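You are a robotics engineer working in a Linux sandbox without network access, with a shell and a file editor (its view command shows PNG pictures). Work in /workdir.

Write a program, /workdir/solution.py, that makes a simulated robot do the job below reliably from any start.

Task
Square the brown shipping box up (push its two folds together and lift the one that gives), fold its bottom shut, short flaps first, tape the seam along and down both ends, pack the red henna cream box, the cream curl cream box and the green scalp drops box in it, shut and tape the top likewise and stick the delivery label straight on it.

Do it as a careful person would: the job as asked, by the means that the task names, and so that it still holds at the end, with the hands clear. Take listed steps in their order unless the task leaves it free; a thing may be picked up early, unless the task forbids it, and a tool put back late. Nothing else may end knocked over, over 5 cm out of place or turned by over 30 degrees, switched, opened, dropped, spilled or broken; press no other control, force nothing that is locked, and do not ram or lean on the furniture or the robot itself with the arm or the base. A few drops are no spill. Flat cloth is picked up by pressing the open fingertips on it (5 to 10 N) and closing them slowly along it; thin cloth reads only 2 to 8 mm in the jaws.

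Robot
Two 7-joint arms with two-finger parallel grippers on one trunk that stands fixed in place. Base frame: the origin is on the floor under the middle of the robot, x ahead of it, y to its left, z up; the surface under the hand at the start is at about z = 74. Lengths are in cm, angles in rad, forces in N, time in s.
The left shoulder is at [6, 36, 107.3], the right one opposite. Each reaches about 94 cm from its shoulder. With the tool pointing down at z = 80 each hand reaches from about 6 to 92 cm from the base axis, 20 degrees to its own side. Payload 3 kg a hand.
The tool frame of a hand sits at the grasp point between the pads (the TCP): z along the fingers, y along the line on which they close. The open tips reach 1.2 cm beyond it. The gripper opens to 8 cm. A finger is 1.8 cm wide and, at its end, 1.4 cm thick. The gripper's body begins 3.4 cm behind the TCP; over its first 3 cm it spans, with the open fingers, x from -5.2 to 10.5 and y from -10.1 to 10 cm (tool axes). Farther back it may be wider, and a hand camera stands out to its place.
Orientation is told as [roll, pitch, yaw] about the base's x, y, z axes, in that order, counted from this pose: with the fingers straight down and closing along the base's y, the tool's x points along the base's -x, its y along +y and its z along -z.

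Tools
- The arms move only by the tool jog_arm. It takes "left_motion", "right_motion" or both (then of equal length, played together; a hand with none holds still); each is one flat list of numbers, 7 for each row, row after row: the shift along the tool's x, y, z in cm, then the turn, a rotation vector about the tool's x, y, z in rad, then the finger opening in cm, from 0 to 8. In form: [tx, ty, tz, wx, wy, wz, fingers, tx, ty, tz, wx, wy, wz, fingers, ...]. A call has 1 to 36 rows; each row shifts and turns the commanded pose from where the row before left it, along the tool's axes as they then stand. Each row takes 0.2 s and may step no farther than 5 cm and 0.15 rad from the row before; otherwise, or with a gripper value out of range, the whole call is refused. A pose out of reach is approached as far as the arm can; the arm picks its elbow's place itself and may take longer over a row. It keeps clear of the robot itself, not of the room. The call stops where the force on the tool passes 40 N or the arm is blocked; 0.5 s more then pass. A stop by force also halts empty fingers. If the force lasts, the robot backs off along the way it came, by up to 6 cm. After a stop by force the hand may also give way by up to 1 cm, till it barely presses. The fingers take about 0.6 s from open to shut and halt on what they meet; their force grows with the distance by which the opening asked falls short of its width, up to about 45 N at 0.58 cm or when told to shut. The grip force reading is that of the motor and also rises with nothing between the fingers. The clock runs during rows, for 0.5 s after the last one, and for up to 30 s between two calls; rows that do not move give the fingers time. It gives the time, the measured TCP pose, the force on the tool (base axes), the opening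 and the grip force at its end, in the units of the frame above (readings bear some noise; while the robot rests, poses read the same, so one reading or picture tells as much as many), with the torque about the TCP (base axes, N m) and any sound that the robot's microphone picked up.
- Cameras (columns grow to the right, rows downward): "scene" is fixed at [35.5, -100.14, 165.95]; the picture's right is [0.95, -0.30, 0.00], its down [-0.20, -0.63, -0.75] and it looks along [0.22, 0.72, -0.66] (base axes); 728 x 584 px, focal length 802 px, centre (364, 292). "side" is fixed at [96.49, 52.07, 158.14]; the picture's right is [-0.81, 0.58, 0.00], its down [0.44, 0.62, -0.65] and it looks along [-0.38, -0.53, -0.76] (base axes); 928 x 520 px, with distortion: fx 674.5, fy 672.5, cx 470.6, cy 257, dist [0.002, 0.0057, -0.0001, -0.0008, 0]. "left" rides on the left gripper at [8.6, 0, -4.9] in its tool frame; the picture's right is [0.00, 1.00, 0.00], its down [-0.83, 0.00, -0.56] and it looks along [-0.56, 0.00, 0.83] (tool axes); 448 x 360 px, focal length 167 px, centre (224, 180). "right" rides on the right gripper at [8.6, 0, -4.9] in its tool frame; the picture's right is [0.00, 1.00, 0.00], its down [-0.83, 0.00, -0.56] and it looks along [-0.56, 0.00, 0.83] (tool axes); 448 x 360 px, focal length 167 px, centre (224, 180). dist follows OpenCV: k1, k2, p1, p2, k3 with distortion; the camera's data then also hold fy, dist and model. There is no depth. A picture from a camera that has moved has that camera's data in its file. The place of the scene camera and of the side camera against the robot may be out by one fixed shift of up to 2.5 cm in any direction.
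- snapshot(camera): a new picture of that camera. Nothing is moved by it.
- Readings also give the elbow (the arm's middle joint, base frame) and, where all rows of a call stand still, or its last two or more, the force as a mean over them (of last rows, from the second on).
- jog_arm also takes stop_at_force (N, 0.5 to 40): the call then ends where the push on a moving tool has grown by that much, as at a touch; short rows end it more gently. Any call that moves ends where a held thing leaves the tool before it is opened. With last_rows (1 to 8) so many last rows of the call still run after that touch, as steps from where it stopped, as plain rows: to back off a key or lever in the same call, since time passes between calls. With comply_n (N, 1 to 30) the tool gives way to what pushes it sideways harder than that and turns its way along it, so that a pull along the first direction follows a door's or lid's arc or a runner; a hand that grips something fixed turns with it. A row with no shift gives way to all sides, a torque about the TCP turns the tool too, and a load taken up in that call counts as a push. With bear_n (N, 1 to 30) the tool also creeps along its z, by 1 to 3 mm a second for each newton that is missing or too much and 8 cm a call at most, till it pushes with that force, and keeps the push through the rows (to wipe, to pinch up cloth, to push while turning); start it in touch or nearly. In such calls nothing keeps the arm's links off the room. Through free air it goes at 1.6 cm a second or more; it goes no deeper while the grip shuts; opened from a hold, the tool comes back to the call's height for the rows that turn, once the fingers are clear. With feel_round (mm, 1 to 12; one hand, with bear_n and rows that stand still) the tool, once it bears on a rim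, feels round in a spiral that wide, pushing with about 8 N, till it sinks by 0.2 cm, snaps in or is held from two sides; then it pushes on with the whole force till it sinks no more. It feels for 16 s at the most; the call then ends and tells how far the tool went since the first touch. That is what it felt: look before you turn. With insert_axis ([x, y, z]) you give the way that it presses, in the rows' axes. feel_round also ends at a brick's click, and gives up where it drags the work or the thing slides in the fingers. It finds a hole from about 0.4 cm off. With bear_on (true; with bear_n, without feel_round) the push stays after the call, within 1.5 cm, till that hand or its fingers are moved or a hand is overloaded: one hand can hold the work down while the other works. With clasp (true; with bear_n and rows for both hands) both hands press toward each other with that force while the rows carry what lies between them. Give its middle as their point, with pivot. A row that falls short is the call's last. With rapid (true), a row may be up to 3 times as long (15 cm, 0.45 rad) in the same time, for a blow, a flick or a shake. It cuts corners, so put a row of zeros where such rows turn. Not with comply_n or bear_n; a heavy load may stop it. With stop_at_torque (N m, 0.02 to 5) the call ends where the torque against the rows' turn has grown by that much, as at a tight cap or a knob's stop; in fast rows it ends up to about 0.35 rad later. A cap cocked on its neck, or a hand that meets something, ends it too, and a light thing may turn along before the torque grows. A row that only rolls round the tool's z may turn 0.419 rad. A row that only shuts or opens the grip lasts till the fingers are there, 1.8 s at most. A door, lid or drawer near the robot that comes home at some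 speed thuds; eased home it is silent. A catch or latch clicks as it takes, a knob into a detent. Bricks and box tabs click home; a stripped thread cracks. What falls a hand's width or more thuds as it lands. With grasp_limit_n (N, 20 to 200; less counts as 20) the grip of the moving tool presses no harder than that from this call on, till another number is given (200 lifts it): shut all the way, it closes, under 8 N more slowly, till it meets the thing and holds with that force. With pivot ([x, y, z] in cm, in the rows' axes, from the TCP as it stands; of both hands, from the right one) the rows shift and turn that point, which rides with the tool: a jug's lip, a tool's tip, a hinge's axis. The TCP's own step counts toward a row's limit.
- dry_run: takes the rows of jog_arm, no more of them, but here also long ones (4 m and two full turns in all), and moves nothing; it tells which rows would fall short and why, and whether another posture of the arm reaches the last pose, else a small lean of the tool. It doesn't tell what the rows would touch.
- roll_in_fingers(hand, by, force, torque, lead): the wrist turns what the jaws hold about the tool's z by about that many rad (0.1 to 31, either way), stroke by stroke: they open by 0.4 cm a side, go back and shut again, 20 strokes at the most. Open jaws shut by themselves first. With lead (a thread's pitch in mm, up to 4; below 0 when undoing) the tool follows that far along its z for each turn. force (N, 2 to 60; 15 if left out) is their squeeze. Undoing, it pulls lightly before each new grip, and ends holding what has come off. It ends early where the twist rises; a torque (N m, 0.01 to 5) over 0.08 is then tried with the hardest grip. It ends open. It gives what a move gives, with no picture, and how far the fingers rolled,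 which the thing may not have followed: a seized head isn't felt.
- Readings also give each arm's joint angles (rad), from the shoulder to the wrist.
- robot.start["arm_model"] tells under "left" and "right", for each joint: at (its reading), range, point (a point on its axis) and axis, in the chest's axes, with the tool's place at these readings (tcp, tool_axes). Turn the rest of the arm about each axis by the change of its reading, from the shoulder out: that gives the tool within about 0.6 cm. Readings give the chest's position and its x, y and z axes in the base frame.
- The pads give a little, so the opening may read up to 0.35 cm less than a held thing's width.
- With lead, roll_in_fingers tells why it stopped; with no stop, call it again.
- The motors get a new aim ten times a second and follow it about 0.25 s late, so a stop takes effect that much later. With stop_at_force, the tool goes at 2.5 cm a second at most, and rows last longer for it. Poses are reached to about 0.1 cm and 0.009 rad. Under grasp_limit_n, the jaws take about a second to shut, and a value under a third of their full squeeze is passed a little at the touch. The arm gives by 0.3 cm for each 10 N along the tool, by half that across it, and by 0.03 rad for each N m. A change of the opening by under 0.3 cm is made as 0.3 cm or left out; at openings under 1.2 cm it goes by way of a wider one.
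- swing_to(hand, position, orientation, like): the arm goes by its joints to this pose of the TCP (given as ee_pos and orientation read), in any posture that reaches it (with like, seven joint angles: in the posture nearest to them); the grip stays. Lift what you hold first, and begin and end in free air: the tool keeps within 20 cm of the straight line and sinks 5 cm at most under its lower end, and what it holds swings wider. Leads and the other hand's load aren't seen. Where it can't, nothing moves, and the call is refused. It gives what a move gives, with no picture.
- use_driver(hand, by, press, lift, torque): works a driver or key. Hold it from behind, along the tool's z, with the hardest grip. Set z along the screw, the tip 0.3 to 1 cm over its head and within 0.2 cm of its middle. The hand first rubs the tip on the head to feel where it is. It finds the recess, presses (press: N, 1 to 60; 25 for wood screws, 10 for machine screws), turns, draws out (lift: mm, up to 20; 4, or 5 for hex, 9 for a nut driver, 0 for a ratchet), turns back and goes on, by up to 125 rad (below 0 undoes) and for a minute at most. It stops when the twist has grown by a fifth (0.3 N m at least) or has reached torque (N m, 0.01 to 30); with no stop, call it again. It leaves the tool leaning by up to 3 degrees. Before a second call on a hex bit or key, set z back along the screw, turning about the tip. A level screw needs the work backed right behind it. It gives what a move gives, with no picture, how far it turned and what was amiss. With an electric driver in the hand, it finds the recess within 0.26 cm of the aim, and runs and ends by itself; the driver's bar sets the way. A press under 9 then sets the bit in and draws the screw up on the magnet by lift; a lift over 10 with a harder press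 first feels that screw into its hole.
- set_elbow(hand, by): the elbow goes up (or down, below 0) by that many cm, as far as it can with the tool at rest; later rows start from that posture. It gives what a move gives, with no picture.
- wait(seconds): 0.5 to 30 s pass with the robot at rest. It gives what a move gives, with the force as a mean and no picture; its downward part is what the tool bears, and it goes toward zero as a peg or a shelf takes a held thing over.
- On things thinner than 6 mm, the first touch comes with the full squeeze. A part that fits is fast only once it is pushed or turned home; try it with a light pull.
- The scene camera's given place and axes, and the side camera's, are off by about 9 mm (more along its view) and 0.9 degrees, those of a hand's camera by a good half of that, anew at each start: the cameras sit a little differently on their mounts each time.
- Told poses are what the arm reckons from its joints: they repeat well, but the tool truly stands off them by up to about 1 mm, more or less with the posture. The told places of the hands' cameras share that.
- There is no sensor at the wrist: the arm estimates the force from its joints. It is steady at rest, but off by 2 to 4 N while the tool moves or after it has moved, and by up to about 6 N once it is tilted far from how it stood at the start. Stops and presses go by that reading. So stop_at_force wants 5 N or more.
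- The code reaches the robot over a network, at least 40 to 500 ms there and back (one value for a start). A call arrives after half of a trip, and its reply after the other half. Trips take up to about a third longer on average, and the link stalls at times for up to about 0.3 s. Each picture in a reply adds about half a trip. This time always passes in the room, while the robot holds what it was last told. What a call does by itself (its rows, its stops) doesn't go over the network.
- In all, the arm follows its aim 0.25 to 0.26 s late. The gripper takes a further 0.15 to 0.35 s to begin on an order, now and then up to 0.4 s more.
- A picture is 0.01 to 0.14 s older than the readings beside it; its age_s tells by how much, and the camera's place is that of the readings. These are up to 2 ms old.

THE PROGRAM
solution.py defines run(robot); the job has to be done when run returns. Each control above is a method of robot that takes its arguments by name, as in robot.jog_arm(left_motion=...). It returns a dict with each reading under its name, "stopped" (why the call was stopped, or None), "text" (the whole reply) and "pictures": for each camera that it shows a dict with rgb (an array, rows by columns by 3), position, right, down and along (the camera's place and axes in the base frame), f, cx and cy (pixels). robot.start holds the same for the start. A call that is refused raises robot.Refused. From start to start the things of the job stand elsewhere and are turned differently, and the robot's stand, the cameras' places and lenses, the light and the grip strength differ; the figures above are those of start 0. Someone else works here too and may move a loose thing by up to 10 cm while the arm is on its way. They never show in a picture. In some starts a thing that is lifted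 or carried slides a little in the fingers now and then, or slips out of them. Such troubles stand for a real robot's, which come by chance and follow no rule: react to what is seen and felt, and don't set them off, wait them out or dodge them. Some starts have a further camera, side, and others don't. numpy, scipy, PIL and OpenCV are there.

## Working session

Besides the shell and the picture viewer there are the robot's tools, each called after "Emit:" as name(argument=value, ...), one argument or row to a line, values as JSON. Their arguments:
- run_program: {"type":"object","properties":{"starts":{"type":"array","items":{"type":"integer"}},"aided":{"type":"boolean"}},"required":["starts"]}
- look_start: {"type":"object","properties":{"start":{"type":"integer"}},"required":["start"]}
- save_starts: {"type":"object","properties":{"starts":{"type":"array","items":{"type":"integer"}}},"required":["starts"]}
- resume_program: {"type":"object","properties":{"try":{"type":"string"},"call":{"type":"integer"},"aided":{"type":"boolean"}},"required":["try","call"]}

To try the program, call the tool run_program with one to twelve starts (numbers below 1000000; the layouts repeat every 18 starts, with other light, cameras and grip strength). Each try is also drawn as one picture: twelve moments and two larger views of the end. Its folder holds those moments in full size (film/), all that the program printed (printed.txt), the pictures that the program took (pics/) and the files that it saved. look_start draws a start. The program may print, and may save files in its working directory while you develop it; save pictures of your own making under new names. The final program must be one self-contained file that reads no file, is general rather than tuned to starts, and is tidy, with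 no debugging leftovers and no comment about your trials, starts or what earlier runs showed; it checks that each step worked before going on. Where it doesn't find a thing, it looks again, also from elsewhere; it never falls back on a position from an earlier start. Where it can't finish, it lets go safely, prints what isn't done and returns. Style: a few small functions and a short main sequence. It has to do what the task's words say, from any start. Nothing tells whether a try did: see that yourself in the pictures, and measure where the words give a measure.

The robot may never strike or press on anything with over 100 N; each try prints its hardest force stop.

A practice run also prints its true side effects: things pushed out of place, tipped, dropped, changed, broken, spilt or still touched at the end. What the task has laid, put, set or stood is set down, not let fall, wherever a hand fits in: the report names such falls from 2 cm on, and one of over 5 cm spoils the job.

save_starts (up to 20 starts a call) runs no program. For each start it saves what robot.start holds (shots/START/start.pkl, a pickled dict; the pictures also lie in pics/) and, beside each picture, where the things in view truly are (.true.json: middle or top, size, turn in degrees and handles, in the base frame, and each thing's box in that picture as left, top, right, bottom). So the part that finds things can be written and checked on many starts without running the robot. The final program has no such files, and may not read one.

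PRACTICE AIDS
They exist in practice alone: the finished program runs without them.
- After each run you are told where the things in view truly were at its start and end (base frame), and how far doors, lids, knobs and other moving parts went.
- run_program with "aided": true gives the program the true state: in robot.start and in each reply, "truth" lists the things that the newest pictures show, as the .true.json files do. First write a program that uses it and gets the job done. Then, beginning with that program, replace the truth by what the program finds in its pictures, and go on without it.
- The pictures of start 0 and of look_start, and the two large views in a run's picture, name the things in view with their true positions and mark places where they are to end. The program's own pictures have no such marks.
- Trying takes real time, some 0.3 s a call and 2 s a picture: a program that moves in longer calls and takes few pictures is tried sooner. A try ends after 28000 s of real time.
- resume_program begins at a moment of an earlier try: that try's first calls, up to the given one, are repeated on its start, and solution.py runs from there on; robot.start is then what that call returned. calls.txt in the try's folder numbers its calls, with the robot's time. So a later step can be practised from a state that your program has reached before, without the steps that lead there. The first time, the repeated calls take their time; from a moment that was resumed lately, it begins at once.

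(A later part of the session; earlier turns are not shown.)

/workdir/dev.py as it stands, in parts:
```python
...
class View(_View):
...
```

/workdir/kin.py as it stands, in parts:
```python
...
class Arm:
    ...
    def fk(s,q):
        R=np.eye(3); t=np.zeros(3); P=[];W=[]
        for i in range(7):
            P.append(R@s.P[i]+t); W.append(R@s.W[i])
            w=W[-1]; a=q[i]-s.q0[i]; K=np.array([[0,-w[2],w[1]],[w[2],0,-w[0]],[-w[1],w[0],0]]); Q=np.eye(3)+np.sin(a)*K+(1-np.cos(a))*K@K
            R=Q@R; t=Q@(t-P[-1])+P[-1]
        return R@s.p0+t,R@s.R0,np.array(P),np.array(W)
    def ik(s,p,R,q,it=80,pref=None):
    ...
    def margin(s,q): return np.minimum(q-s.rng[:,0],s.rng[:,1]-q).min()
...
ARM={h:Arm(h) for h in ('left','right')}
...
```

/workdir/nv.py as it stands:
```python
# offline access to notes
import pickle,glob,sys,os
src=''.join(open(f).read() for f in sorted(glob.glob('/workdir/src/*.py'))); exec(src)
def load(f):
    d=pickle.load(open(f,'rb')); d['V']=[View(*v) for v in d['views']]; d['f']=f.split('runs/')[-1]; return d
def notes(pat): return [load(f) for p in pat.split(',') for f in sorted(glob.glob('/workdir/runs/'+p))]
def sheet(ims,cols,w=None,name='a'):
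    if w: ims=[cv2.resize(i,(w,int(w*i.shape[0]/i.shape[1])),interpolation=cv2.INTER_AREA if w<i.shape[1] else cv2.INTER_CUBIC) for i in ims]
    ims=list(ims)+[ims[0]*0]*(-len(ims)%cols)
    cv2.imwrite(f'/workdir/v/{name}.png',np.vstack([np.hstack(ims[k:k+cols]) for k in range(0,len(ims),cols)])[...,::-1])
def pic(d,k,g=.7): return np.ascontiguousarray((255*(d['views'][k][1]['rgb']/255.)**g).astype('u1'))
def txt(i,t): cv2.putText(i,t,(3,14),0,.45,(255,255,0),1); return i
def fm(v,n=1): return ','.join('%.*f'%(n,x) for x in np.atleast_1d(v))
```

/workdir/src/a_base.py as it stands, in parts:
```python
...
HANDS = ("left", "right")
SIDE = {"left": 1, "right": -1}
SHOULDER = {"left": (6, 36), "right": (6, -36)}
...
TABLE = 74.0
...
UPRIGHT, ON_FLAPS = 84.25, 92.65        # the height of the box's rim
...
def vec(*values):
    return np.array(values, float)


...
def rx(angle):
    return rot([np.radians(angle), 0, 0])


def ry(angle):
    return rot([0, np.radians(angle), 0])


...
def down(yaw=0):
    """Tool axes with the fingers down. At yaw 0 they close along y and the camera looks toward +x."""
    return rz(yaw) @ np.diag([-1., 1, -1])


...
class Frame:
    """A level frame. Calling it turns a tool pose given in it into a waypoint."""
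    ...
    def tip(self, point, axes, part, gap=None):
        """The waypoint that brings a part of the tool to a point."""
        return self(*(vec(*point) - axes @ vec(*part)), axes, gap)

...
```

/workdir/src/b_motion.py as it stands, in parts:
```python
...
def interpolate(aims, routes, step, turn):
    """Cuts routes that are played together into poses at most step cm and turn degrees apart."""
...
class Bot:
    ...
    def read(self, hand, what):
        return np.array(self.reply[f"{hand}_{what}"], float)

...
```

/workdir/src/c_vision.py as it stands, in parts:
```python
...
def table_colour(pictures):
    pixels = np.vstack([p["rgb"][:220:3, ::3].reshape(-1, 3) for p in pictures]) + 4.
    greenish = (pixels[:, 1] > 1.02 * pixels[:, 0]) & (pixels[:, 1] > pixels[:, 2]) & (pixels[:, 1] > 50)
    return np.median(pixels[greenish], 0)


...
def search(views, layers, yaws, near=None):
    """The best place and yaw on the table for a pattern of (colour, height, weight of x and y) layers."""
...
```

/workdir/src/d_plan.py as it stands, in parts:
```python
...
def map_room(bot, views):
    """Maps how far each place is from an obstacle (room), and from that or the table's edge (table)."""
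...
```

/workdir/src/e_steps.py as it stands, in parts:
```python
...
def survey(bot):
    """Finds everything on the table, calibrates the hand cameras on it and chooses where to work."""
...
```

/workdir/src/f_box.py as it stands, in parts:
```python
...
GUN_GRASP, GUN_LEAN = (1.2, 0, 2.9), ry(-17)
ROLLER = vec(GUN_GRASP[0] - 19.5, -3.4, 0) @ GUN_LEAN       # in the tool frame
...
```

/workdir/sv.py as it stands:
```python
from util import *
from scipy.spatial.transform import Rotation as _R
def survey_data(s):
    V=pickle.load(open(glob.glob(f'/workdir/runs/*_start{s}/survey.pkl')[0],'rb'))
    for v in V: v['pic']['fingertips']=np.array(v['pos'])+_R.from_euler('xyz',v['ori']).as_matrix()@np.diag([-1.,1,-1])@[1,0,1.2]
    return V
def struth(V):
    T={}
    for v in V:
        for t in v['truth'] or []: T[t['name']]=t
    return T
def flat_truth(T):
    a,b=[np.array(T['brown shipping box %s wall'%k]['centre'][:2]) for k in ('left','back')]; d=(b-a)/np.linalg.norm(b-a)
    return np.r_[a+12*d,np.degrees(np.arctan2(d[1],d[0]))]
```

View /workdir/v/a.png

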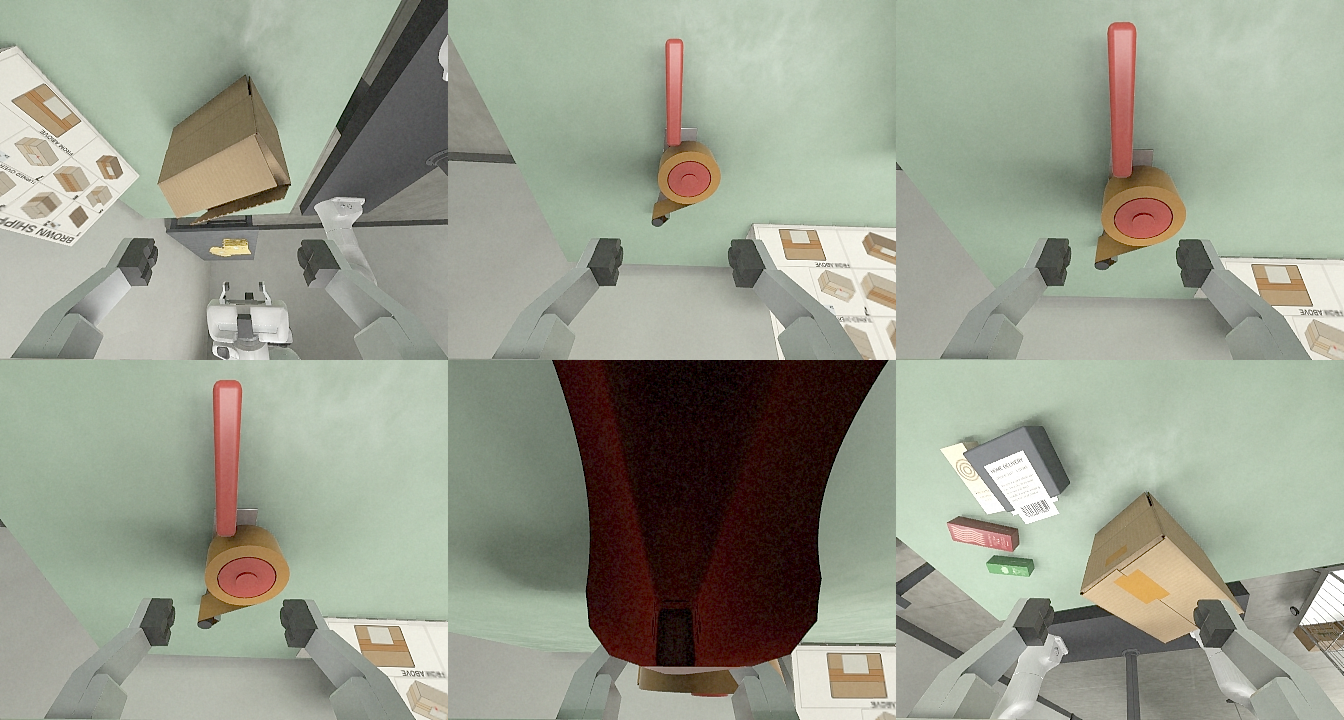

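```bash
cd /workdir; cat > al.py <<'E'
# all 18 layouts' surveys, offline
import pickle,glob,time,sys
import kin
from sv import survey_data,struth
exec(open('/workdir/nv.py').read())
def note(*a): pass
def log(*a): pass
def pictures(L):
    fs=[f for f in sorted(glob.glob(f'/workdir/runs/*/n015_survey.pkl')) if int(f.split('start')[1].split('/')[0])==L]
    if fs:
        d=pickle.load(open(fs[-1],'rb')); return [(v[0],v[1]) for v in d['views']],d['truth']
    V=survey_data(L+18); return [(v['hand'],v['pic']) for v in V],struth(V)
class B: pass
def do_survey(L,pics=None):
    bot=B(); bot.attempt=0; bot.mount={h:np.zeros(6) for h in HANDS}; bot.rim=None
    P,T=pics or pictures(L); globals()['tour']=lambda b,l:P
    survey(bot); return bot,T
def cached(L):
    f=f'/workdir/st/lay{L}.pkl'
    if not os.path.exists(f):
        P,T=pictures(L); bot=B(); bot.mount={h:np.zeros(6) for h in HANDS}
        bot.colour={h:table_colour([p for s,p in P if s==h]) for h in HANDS}
        bot,T=do_survey(L); pickle.dump((bot.place,bot.colour,bot.mount),open(f,'wb'))
    bot=B(); bot.place,bot.colour,bot.mount=pickle.load(open(f,'rb')); bot.rim=None; P,T=pictures(L)
    map_room(bot,[View(h,p,bot.colour[h],bot.mount[h]) for h,p in P]); return bot
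Q0={'left':np.array([.2,-.4,0,2.4,0,1.1,.3]),'right':np.array([-.1,-.3,-.2,2.4,-.1,1.1,-.2])}
def track(h,route,q=None):
    a=kin.ARM[h]; q=Q0[h] if q is None else q; p,R=a.fk(q)[:2]; worst=9; err=0
    for pose in interpolate({h:(p,R,0)},{h:route},4,9):
        p,R,_=pose[h]; q,e=a.ik(p,R,q,14,pref=q+.15*(np.array([0,0,0,2,0,1.2,q[6]])-q)); err=max(err,e); worst=min(worst,a.margin(q))
    return q,worst,err
E
python3 - <<'E'
exec(open('/workdir/al.py').read())
for L in range(18):
    t=pictures(L)[1]['delivery label']; lab=Frame(*t['centre'][:2],t['yaw']+90,TABLE+7.5); o=''
    for h in HANDS:
        s=SIDE[h]; R=ry(-50)@down(-90*s)
        P=lambda x,z,R=R:lab.tip((x-5.7,0,z),R,(0,0,1.2))
        w=P(1.7,.3)[0]-P(1.7,.3)[1][:,2]*21
        q,m,e=track(h,[P(-6,16,ry(-25)@down(-90*s)),P(-1,9),P(1.7,.3),P(0,15)])
        o+=' | %s d%.0f/%.0f m%.2f e%.1f q%s'%(h[0],norm(w[:2]-SHOULDER[h]),norm(lab.origin[:2]-SHOULDER[h]),m,e,fm(q))
    print(L,fm([*lab.origin[:2],lab.yaw],0),o)
for h in HANDS:
  for yaw in (-35,-20,0,15,30):
    box=Frame(54,-14,yaw,UPRIGHT); s=SIDE[h]
    lay=lambda x,z,p:box.tip((x,-4.1,z),ry(p-90)@down(-90*s),(0,0,1.2))
    q,m,e=track(h,[lay(-1,14,50),lay(-.9,8,35)]); q2,m2,e2=track(h,[lay(-3.2,2,64),lay(-10,8,64)],q)
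    print(h,yaw,'m%.2f e%.1f'%(min(m,m2),max(e,e2)),fm(q),fm(q2))
E
```

```text
0 75,4,32  | l d68/77 m0.67 e0.0 q0.7,0.6,-0.0,1.6,-1.1,0.9,0.4 | r d59/80 m0.14 e0.0 q0.4,0.5,0.1,2.0,-0.1,-0.3,-1.5
1 82,9,-29  | l d60/80 m0.18 e0.0 q-0.1,0.6,0.4,2.0,-0.0,-0.2,-1.9 | r d79/88 m0.25 e0.0 q0.8,1.1,-0.2,0.9,-0.8,1.1,0.0
2 80,11,13  | l d62/78 m0.67 e0.0 q0.5,0.5,-0.1,1.8,-1.4,0.4,0.3 | r d68/88 m0.60 e0.0 q0.7,0.7,-0.3,1.5,-1.0,0.2,-0.3
3 78,1,6  | l d63/80 m0.66 e0.0 q0.6,0.5,-0.0,1.8,-1.4,0.5,0.2 | r d62/81 m0.59 e0.0 q0.5,0.5,-0.1,1.8,-1.5,0.2,0.2
4 83,-4,18  | l d73/86 m0.64 e0.0 q0.7,0.8,-0.1,1.3,-1.0,0.7,0.1 | r d62/83 m0.22 e0.0 q0.6,0.6,-0.3,1.9,-0.2,-0.2,-1.2
5 86,2,2  | l d68/87 m0.67 e0.0 q0.6,0.7,-0.2,1.5,-1.0,0.3,-0.1 | r d70/88 m0.62 e0.0 q0.7,0.8,-0.3,1.5,-0.9,0.2,-0.2
6 80,3,-3  | l d62/81 m0.66 e0.0 q0.5,0.5,-0.1,1.7,-1.4,0.2,0.1 | r d67/84 m0.61 e0.0 q0.6,0.6,-0.1,1.6,-1.2,0.4,0.1
7 74,17,24  | l d56/70 m0.65 e0.0 q0.4,0.3,0.0,2.1,-1.4,0.6,0.4 | r d66/86 m0.39 e0.0 q0.9,0.7,-0.4,1.6,-0.9,-0.0,-0.4
8 89,-2,24  | l d79/91 m0.22 e0.2 q0.7,1.0,-0.3,0.9,-0.7,0.8,-0.1 | r d69/90 m0.41 e0.0 q0.3,0.8,0.1,1.5,-0.2,-0.0,-1.5
9 78,15,18  | l d59/75 m0.67 e0.0 q0.4,0.4,-0.0,1.9,-1.4,0.5,0.3 | r d69/88 m0.57 e0.0 q0.8,0.7,-0.3,1.5,-0.9,0.1,-0.4
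10 77,9,35  | l d66/76 m0.68 e0.0 q0.6,0.5,-0.0,1.7,-1.1,0.9,0.4 | r d63/84 m0.23 e0.0 q0.5,0.6,0.1,1.8,-0.2,-0.2,-1.5
11 75,15,-31  | l d52/72 m0.02 e0.0 q-0.6,0.6,1.0,2.3,0.4,-0.3,-2.5 | r d80/86 m0.19 e0.9 q1.0,1.2,-0.4,0.7,-0.5,1.2,0.0
12 79,12,0  | l d57/77 m0.65 e0.0 q0.3,0.4,-0.1,1.9,-1.7,0.2,0.3 | r d71/88 m0.60 e0.0 q0.7,0.8,-0.1,1.4,-1.1,0.5,-0.0
13 69,-0,2  | l d56/73 m0.64 e0.0 q0.5,0.3,0.1,2.0,-1.6,0.5,0.4 | r d54/72 m0.51 e0.0 q0.4,0.3,0.2,2.0,-1.6,0.4,0.4
14 68,7,10  | l d53/69 m0.64 e0.0 q0.4,0.2,0.1,2.1,-1.6,0.6,0.5 | r d58/76 m0.51 e0.0 q0.5,0.4,0.1,1.9,-1.6,0.4,0.3
15 80,-2,3  | l d66/83 m0.67 e0.0 q0.6,0.6,-0.1,1.6,-1.3,0.4,0.1 | r d62/81 m0.60 e0.0 q0.5,0.5,-0.1,1.7,-1.4,0.2,0.1
16 86,-8,12  | l d77/92 m0.39 e0.0 q0.7,1.0,-0.2,1.1,-0.8,0.7,-0.2 | r d64/85 m0.28 e0.0 q0.6,0.7,-0.3,1.8,-0.3,-0.1,-1.1
17 79,5,26  | l d67/79 m0.68 e0.0 q0.6,0.6,-0.1,1.6,-1.1,0.8,0.3 | r d63/84 m0.23 e0.0 q0.7,0.6,-0.2,1.8,-0.2,-0.2,-1.2
left -35 m0.57 e0.0 0.5,0.5,0.3,1.9,-2.3,0.3,0.7 0.4,0.3,0.5,2.3,-0.9,0.3,-0.6
left -20 m0.61 e0.0 0.7,0.5,0.2,1.9,-1.9,0.5,0.6 0.5,0.3,0.5,2.1,-0.9,0.5,-0.2
left 0 m0.63 e0.0 0.8,0.6,0.2,1.8,-1.5,0.8,0.6 0.6,0.4,0.4,1.9,-0.9,0.7,0.1
left 15 m0.64 e0.0 0.9,0.7,0.2,1.6,-1.3,1.1,0.6 0.8,0.6,0.4,1.7,-0.8,0.9,0.2
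left 30 m0.65 e0.0 0.9,0.8,0.2,1.4,-1.2,1.3,0.6 0.8,0.7,0.3,1.5,-0.7,1.1,0.4
right -35 m0.40 e0.0 0.1,0.1,0.5,2.5,-1.5,0.9,0.9 0.2,-0.1,0.5,2.6,-0.7,0.6,0.3
right -20 m0.29 e0.0 0.0,0.0,0.5,2.6,-1.8,0.7,0.9 0.2,-0.2,0.4,2.7,-0.8,0.4,0.1
right 0 m0.19 e0.0 -0.1,0.0,0.5,2.6,-2.4,0.5,1.1 0.1,-0.2,0.2,2.8,-0.9,0.1,-0.4
right 15 m0.00 e22.2 -1.7,-0.5,2.0,2.8,-0.2,-0.6,-1.0 -1.7,0.5,1.9,2.8,-1.5,0.4,-0.4
right 30 m0.00 e16.3 2.4,-0.5,-2.1,2.8,0.1,-0.6,-2.2 0.8,-0.2,-0.4,2.9,0.4,-0.0,-2.2
```

```bash
cd /workdir; grep "^#15[0-9]" runs/070_start13/log.txt | grep -o "^#[0-9]*\||r [-0-9.,]*\| q[-0-9.,]* E[-0-9,]*\|heard.*H" | paste -sd' ' | sed 's/#/\n#/g' | cut -c1-150; python3 - <<'E'
exec(open('/workdir/al.py').read())
print(kin.ARM['right'].rng.round(2).tolist())
import re
l=[l for l in open('/workdir/runs/070_start13/log.txt') if l.startswith('#150 ')][0]
q0=np.array(eval(re.search(r' q([-0-9.,]*)',l).group(1)))
for place in ((55,-19),(54,-14),(54,-10),(58,-22),(51.5,-14)):
  for rim in (ON_FLAPS,UPRIGHT):
    box=Frame(*place,30,rim); q=q0; o=''
    for x,z,lean in ((14.5,-4.4,8),(-6,1.1,4),(-13.7,.7,45),(-13.7,-.5,85),(-12.7,-3.5,85),(-18.5,-3.5,25)):
        w=box.tip((x,0,z),ry(-lean-90)@rx(-90)@GUN_LEAN,ROLLER)
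        q,m,e=track('right',[w],q); P=kin.ARM['right'].fk(q)[2]
        end=w[0]+w[1]@(vec(11,0,0)@GUN_LEAN)
        o+=' | m%.2f e%.0f w%s'%(m,e,fm(P[5],0))+(' end '+fm(end,0) if lean==85 else '')
    print(place,rim,o)
E
```

```text
#150 |r 51.4,-20.8,113.3  q-0.1,0.1,0.1,2.0,1.0,1.9,0.8 E17,-37,138 heard: rip, rip H 
#151 |r 46.2,-23.6,113.3  q-0.2,0,0,2.2,0.9,1.9,0.7 E13,-37,139 heard: rip H 
#152 |r 43.7,-25.1,113.3  q-0.2,-0.1,0,2.3,0.9,1.9,0.6 E10,-37,140 
#153 |r 33.2,-30.9,109.2  q-0.3,-0.3,-0.2,2.6,0.8,1.9,-0.1 E2,-37,140 
#154 |r 27.3,-34.2,99.9  q-0.3,-0.1,-0.4,2.8,0.7,1.9,-1.0 E8,-40,140 
#155 |r 27.9,-33.8,96.2  q-0.3,0,-0.4,2.8,0.7,1.8,-1.1 E13,-41,139 heard: rip H 
#156 |r 27.5,-34.1,97.5  q-0.3,-0.1,-0.4,2.8,0.7,1.8,-1.0 E11,-40,139 
#157 |r 28.9,-33.3,102.3  q-0.3,-0.3,-0.3,2.8,0.7,1.8,-0.5 E5,-38,140 
#158 |r 34.3,-30.3,107.3  q-0.2,-0.3,-0.2,2.6,0.8,1.9,0.2 E5,-37,140 
#159 |r 38.2,-28.1,107.9  q-0.2,-0.2,-0.1,2.5,0.8,1.9,0.4 E8,-37,140
[[-2.86, 2.86], [-1.73, 1.73], [-2.86, 2.86], [0.1, 3.04], [-2.86, 2.86], [-0.58, 3.12], [-3.65, 2.08]]
(55, -19) 92.65  | m1.04 e0 w70,-31,117 | m1.02 e0 w55,-40,124 | m0.42 e0 w35,-51,120 | m0.30 e0 w30,-55,106 end 18,-40,98 | m0.33 e0 w32,-55,103 end 19,-40,95 | m0.32 e0 w37,-49,120
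(55, -19) 84.25  | m0.93 e0 w70,-31,109 | m0.96 e0 w55,-39,116 | m0.38 e0 w36,-50,112 | m0.34 e0 w32,-55,98 end 18,-40,90 | m0.42 e0 w33,-54,95 end 19,-40,87 | m0.36 e0 w38,-48,112
(54, -14) 92.65  | m1.06 e0 w69,-26,117 | m0.97 e0 w54,-35,124 | m0.32 e0 w33,-46,120 | m0.18 e0 w29,-50,106 end 17,-35,98 | m0.22 e0 w31,-50,103 end 18,-35,95 | m0.21 e0 w36,-44,119
(54, -14) 84.25  | m0.95 e0 w69,-26,109 | m0.92 e0 w54,-34,116 | m0.29 e0 w35,-45,112 | m0.23 e0 w31,-50,98 end 17,-35,90 | m0.33 e0 w32,-49,95 end 18,-35,87 | m0.27 e0 w37,-44,112
(54, -10) 92.65  | m1.03 e0 w69,-22,117 | m0.97 e0 w53,-31,124 | m0.28 e0 w33,-42,119 | m0.12 e0 w29,-46,106 end 17,-31,98 | m0.16 e0 w30,-46,103 end 18,-31,95 | m0.15 e0 w36,-41,119
(54, -10) 84.25  | m0.92 e0 w69,-22,109 | m0.92 e0 w54,-31,116 | m0.26 e0 w35,-41,112 | m0.19 e0 w31,-46,98 end 17,-31,90 | m0.28 e0 w32,-45,95 end 18,-31,87 | m0.23 e0 w37,-40,112
(58, -22) 92.65  | m0.93 e0 w73,-34,117 | m1.07 e0 w58,-43,124 | m0.55 e0 w38,-53,120 | m0.43 e0 w33,-58,106 end 21,-43,98 | m0.46 e0 w34,-58,103 end 22,-43,95 | m0.45 e0 w40,-52,120
(58, -22) 84.25  | m0.82 e0 w73,-34,109 | m0.96 e0 w58,-42,116 | m0.51 e0 w39,-53,112 | m0.47 e0 w34,-58,98 end 21,-43,90 | m0.54 e0 w36,-57,95 end 22,-43,87 | m0.49 e0 w42,-51,112
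(51.5, -14) 92.65  | m1.11 e0 w67,-26,117 | m0.88 e0 w51,-35,124 | m0.25 e0 w31,-46,120 | m0.11 e0 w26,-50,106 end 15,-35,98 | m0.16 e0 w28,-50,103 end 15,-35,95 | m0.14 e0 w33,-44,119
(51.5, -14) 84.25  | m1.03 e0 w67,-26,110 | m0.83 e0 w52,-34,116 | m0.22 e0 w32,-45,112 | m0.17 e0 w29,-50,98 end 15,-35,90 | m0.27 e0 w30,-49,95 end 15,-35,87 | m0.20 e0 w35,-44,112
```

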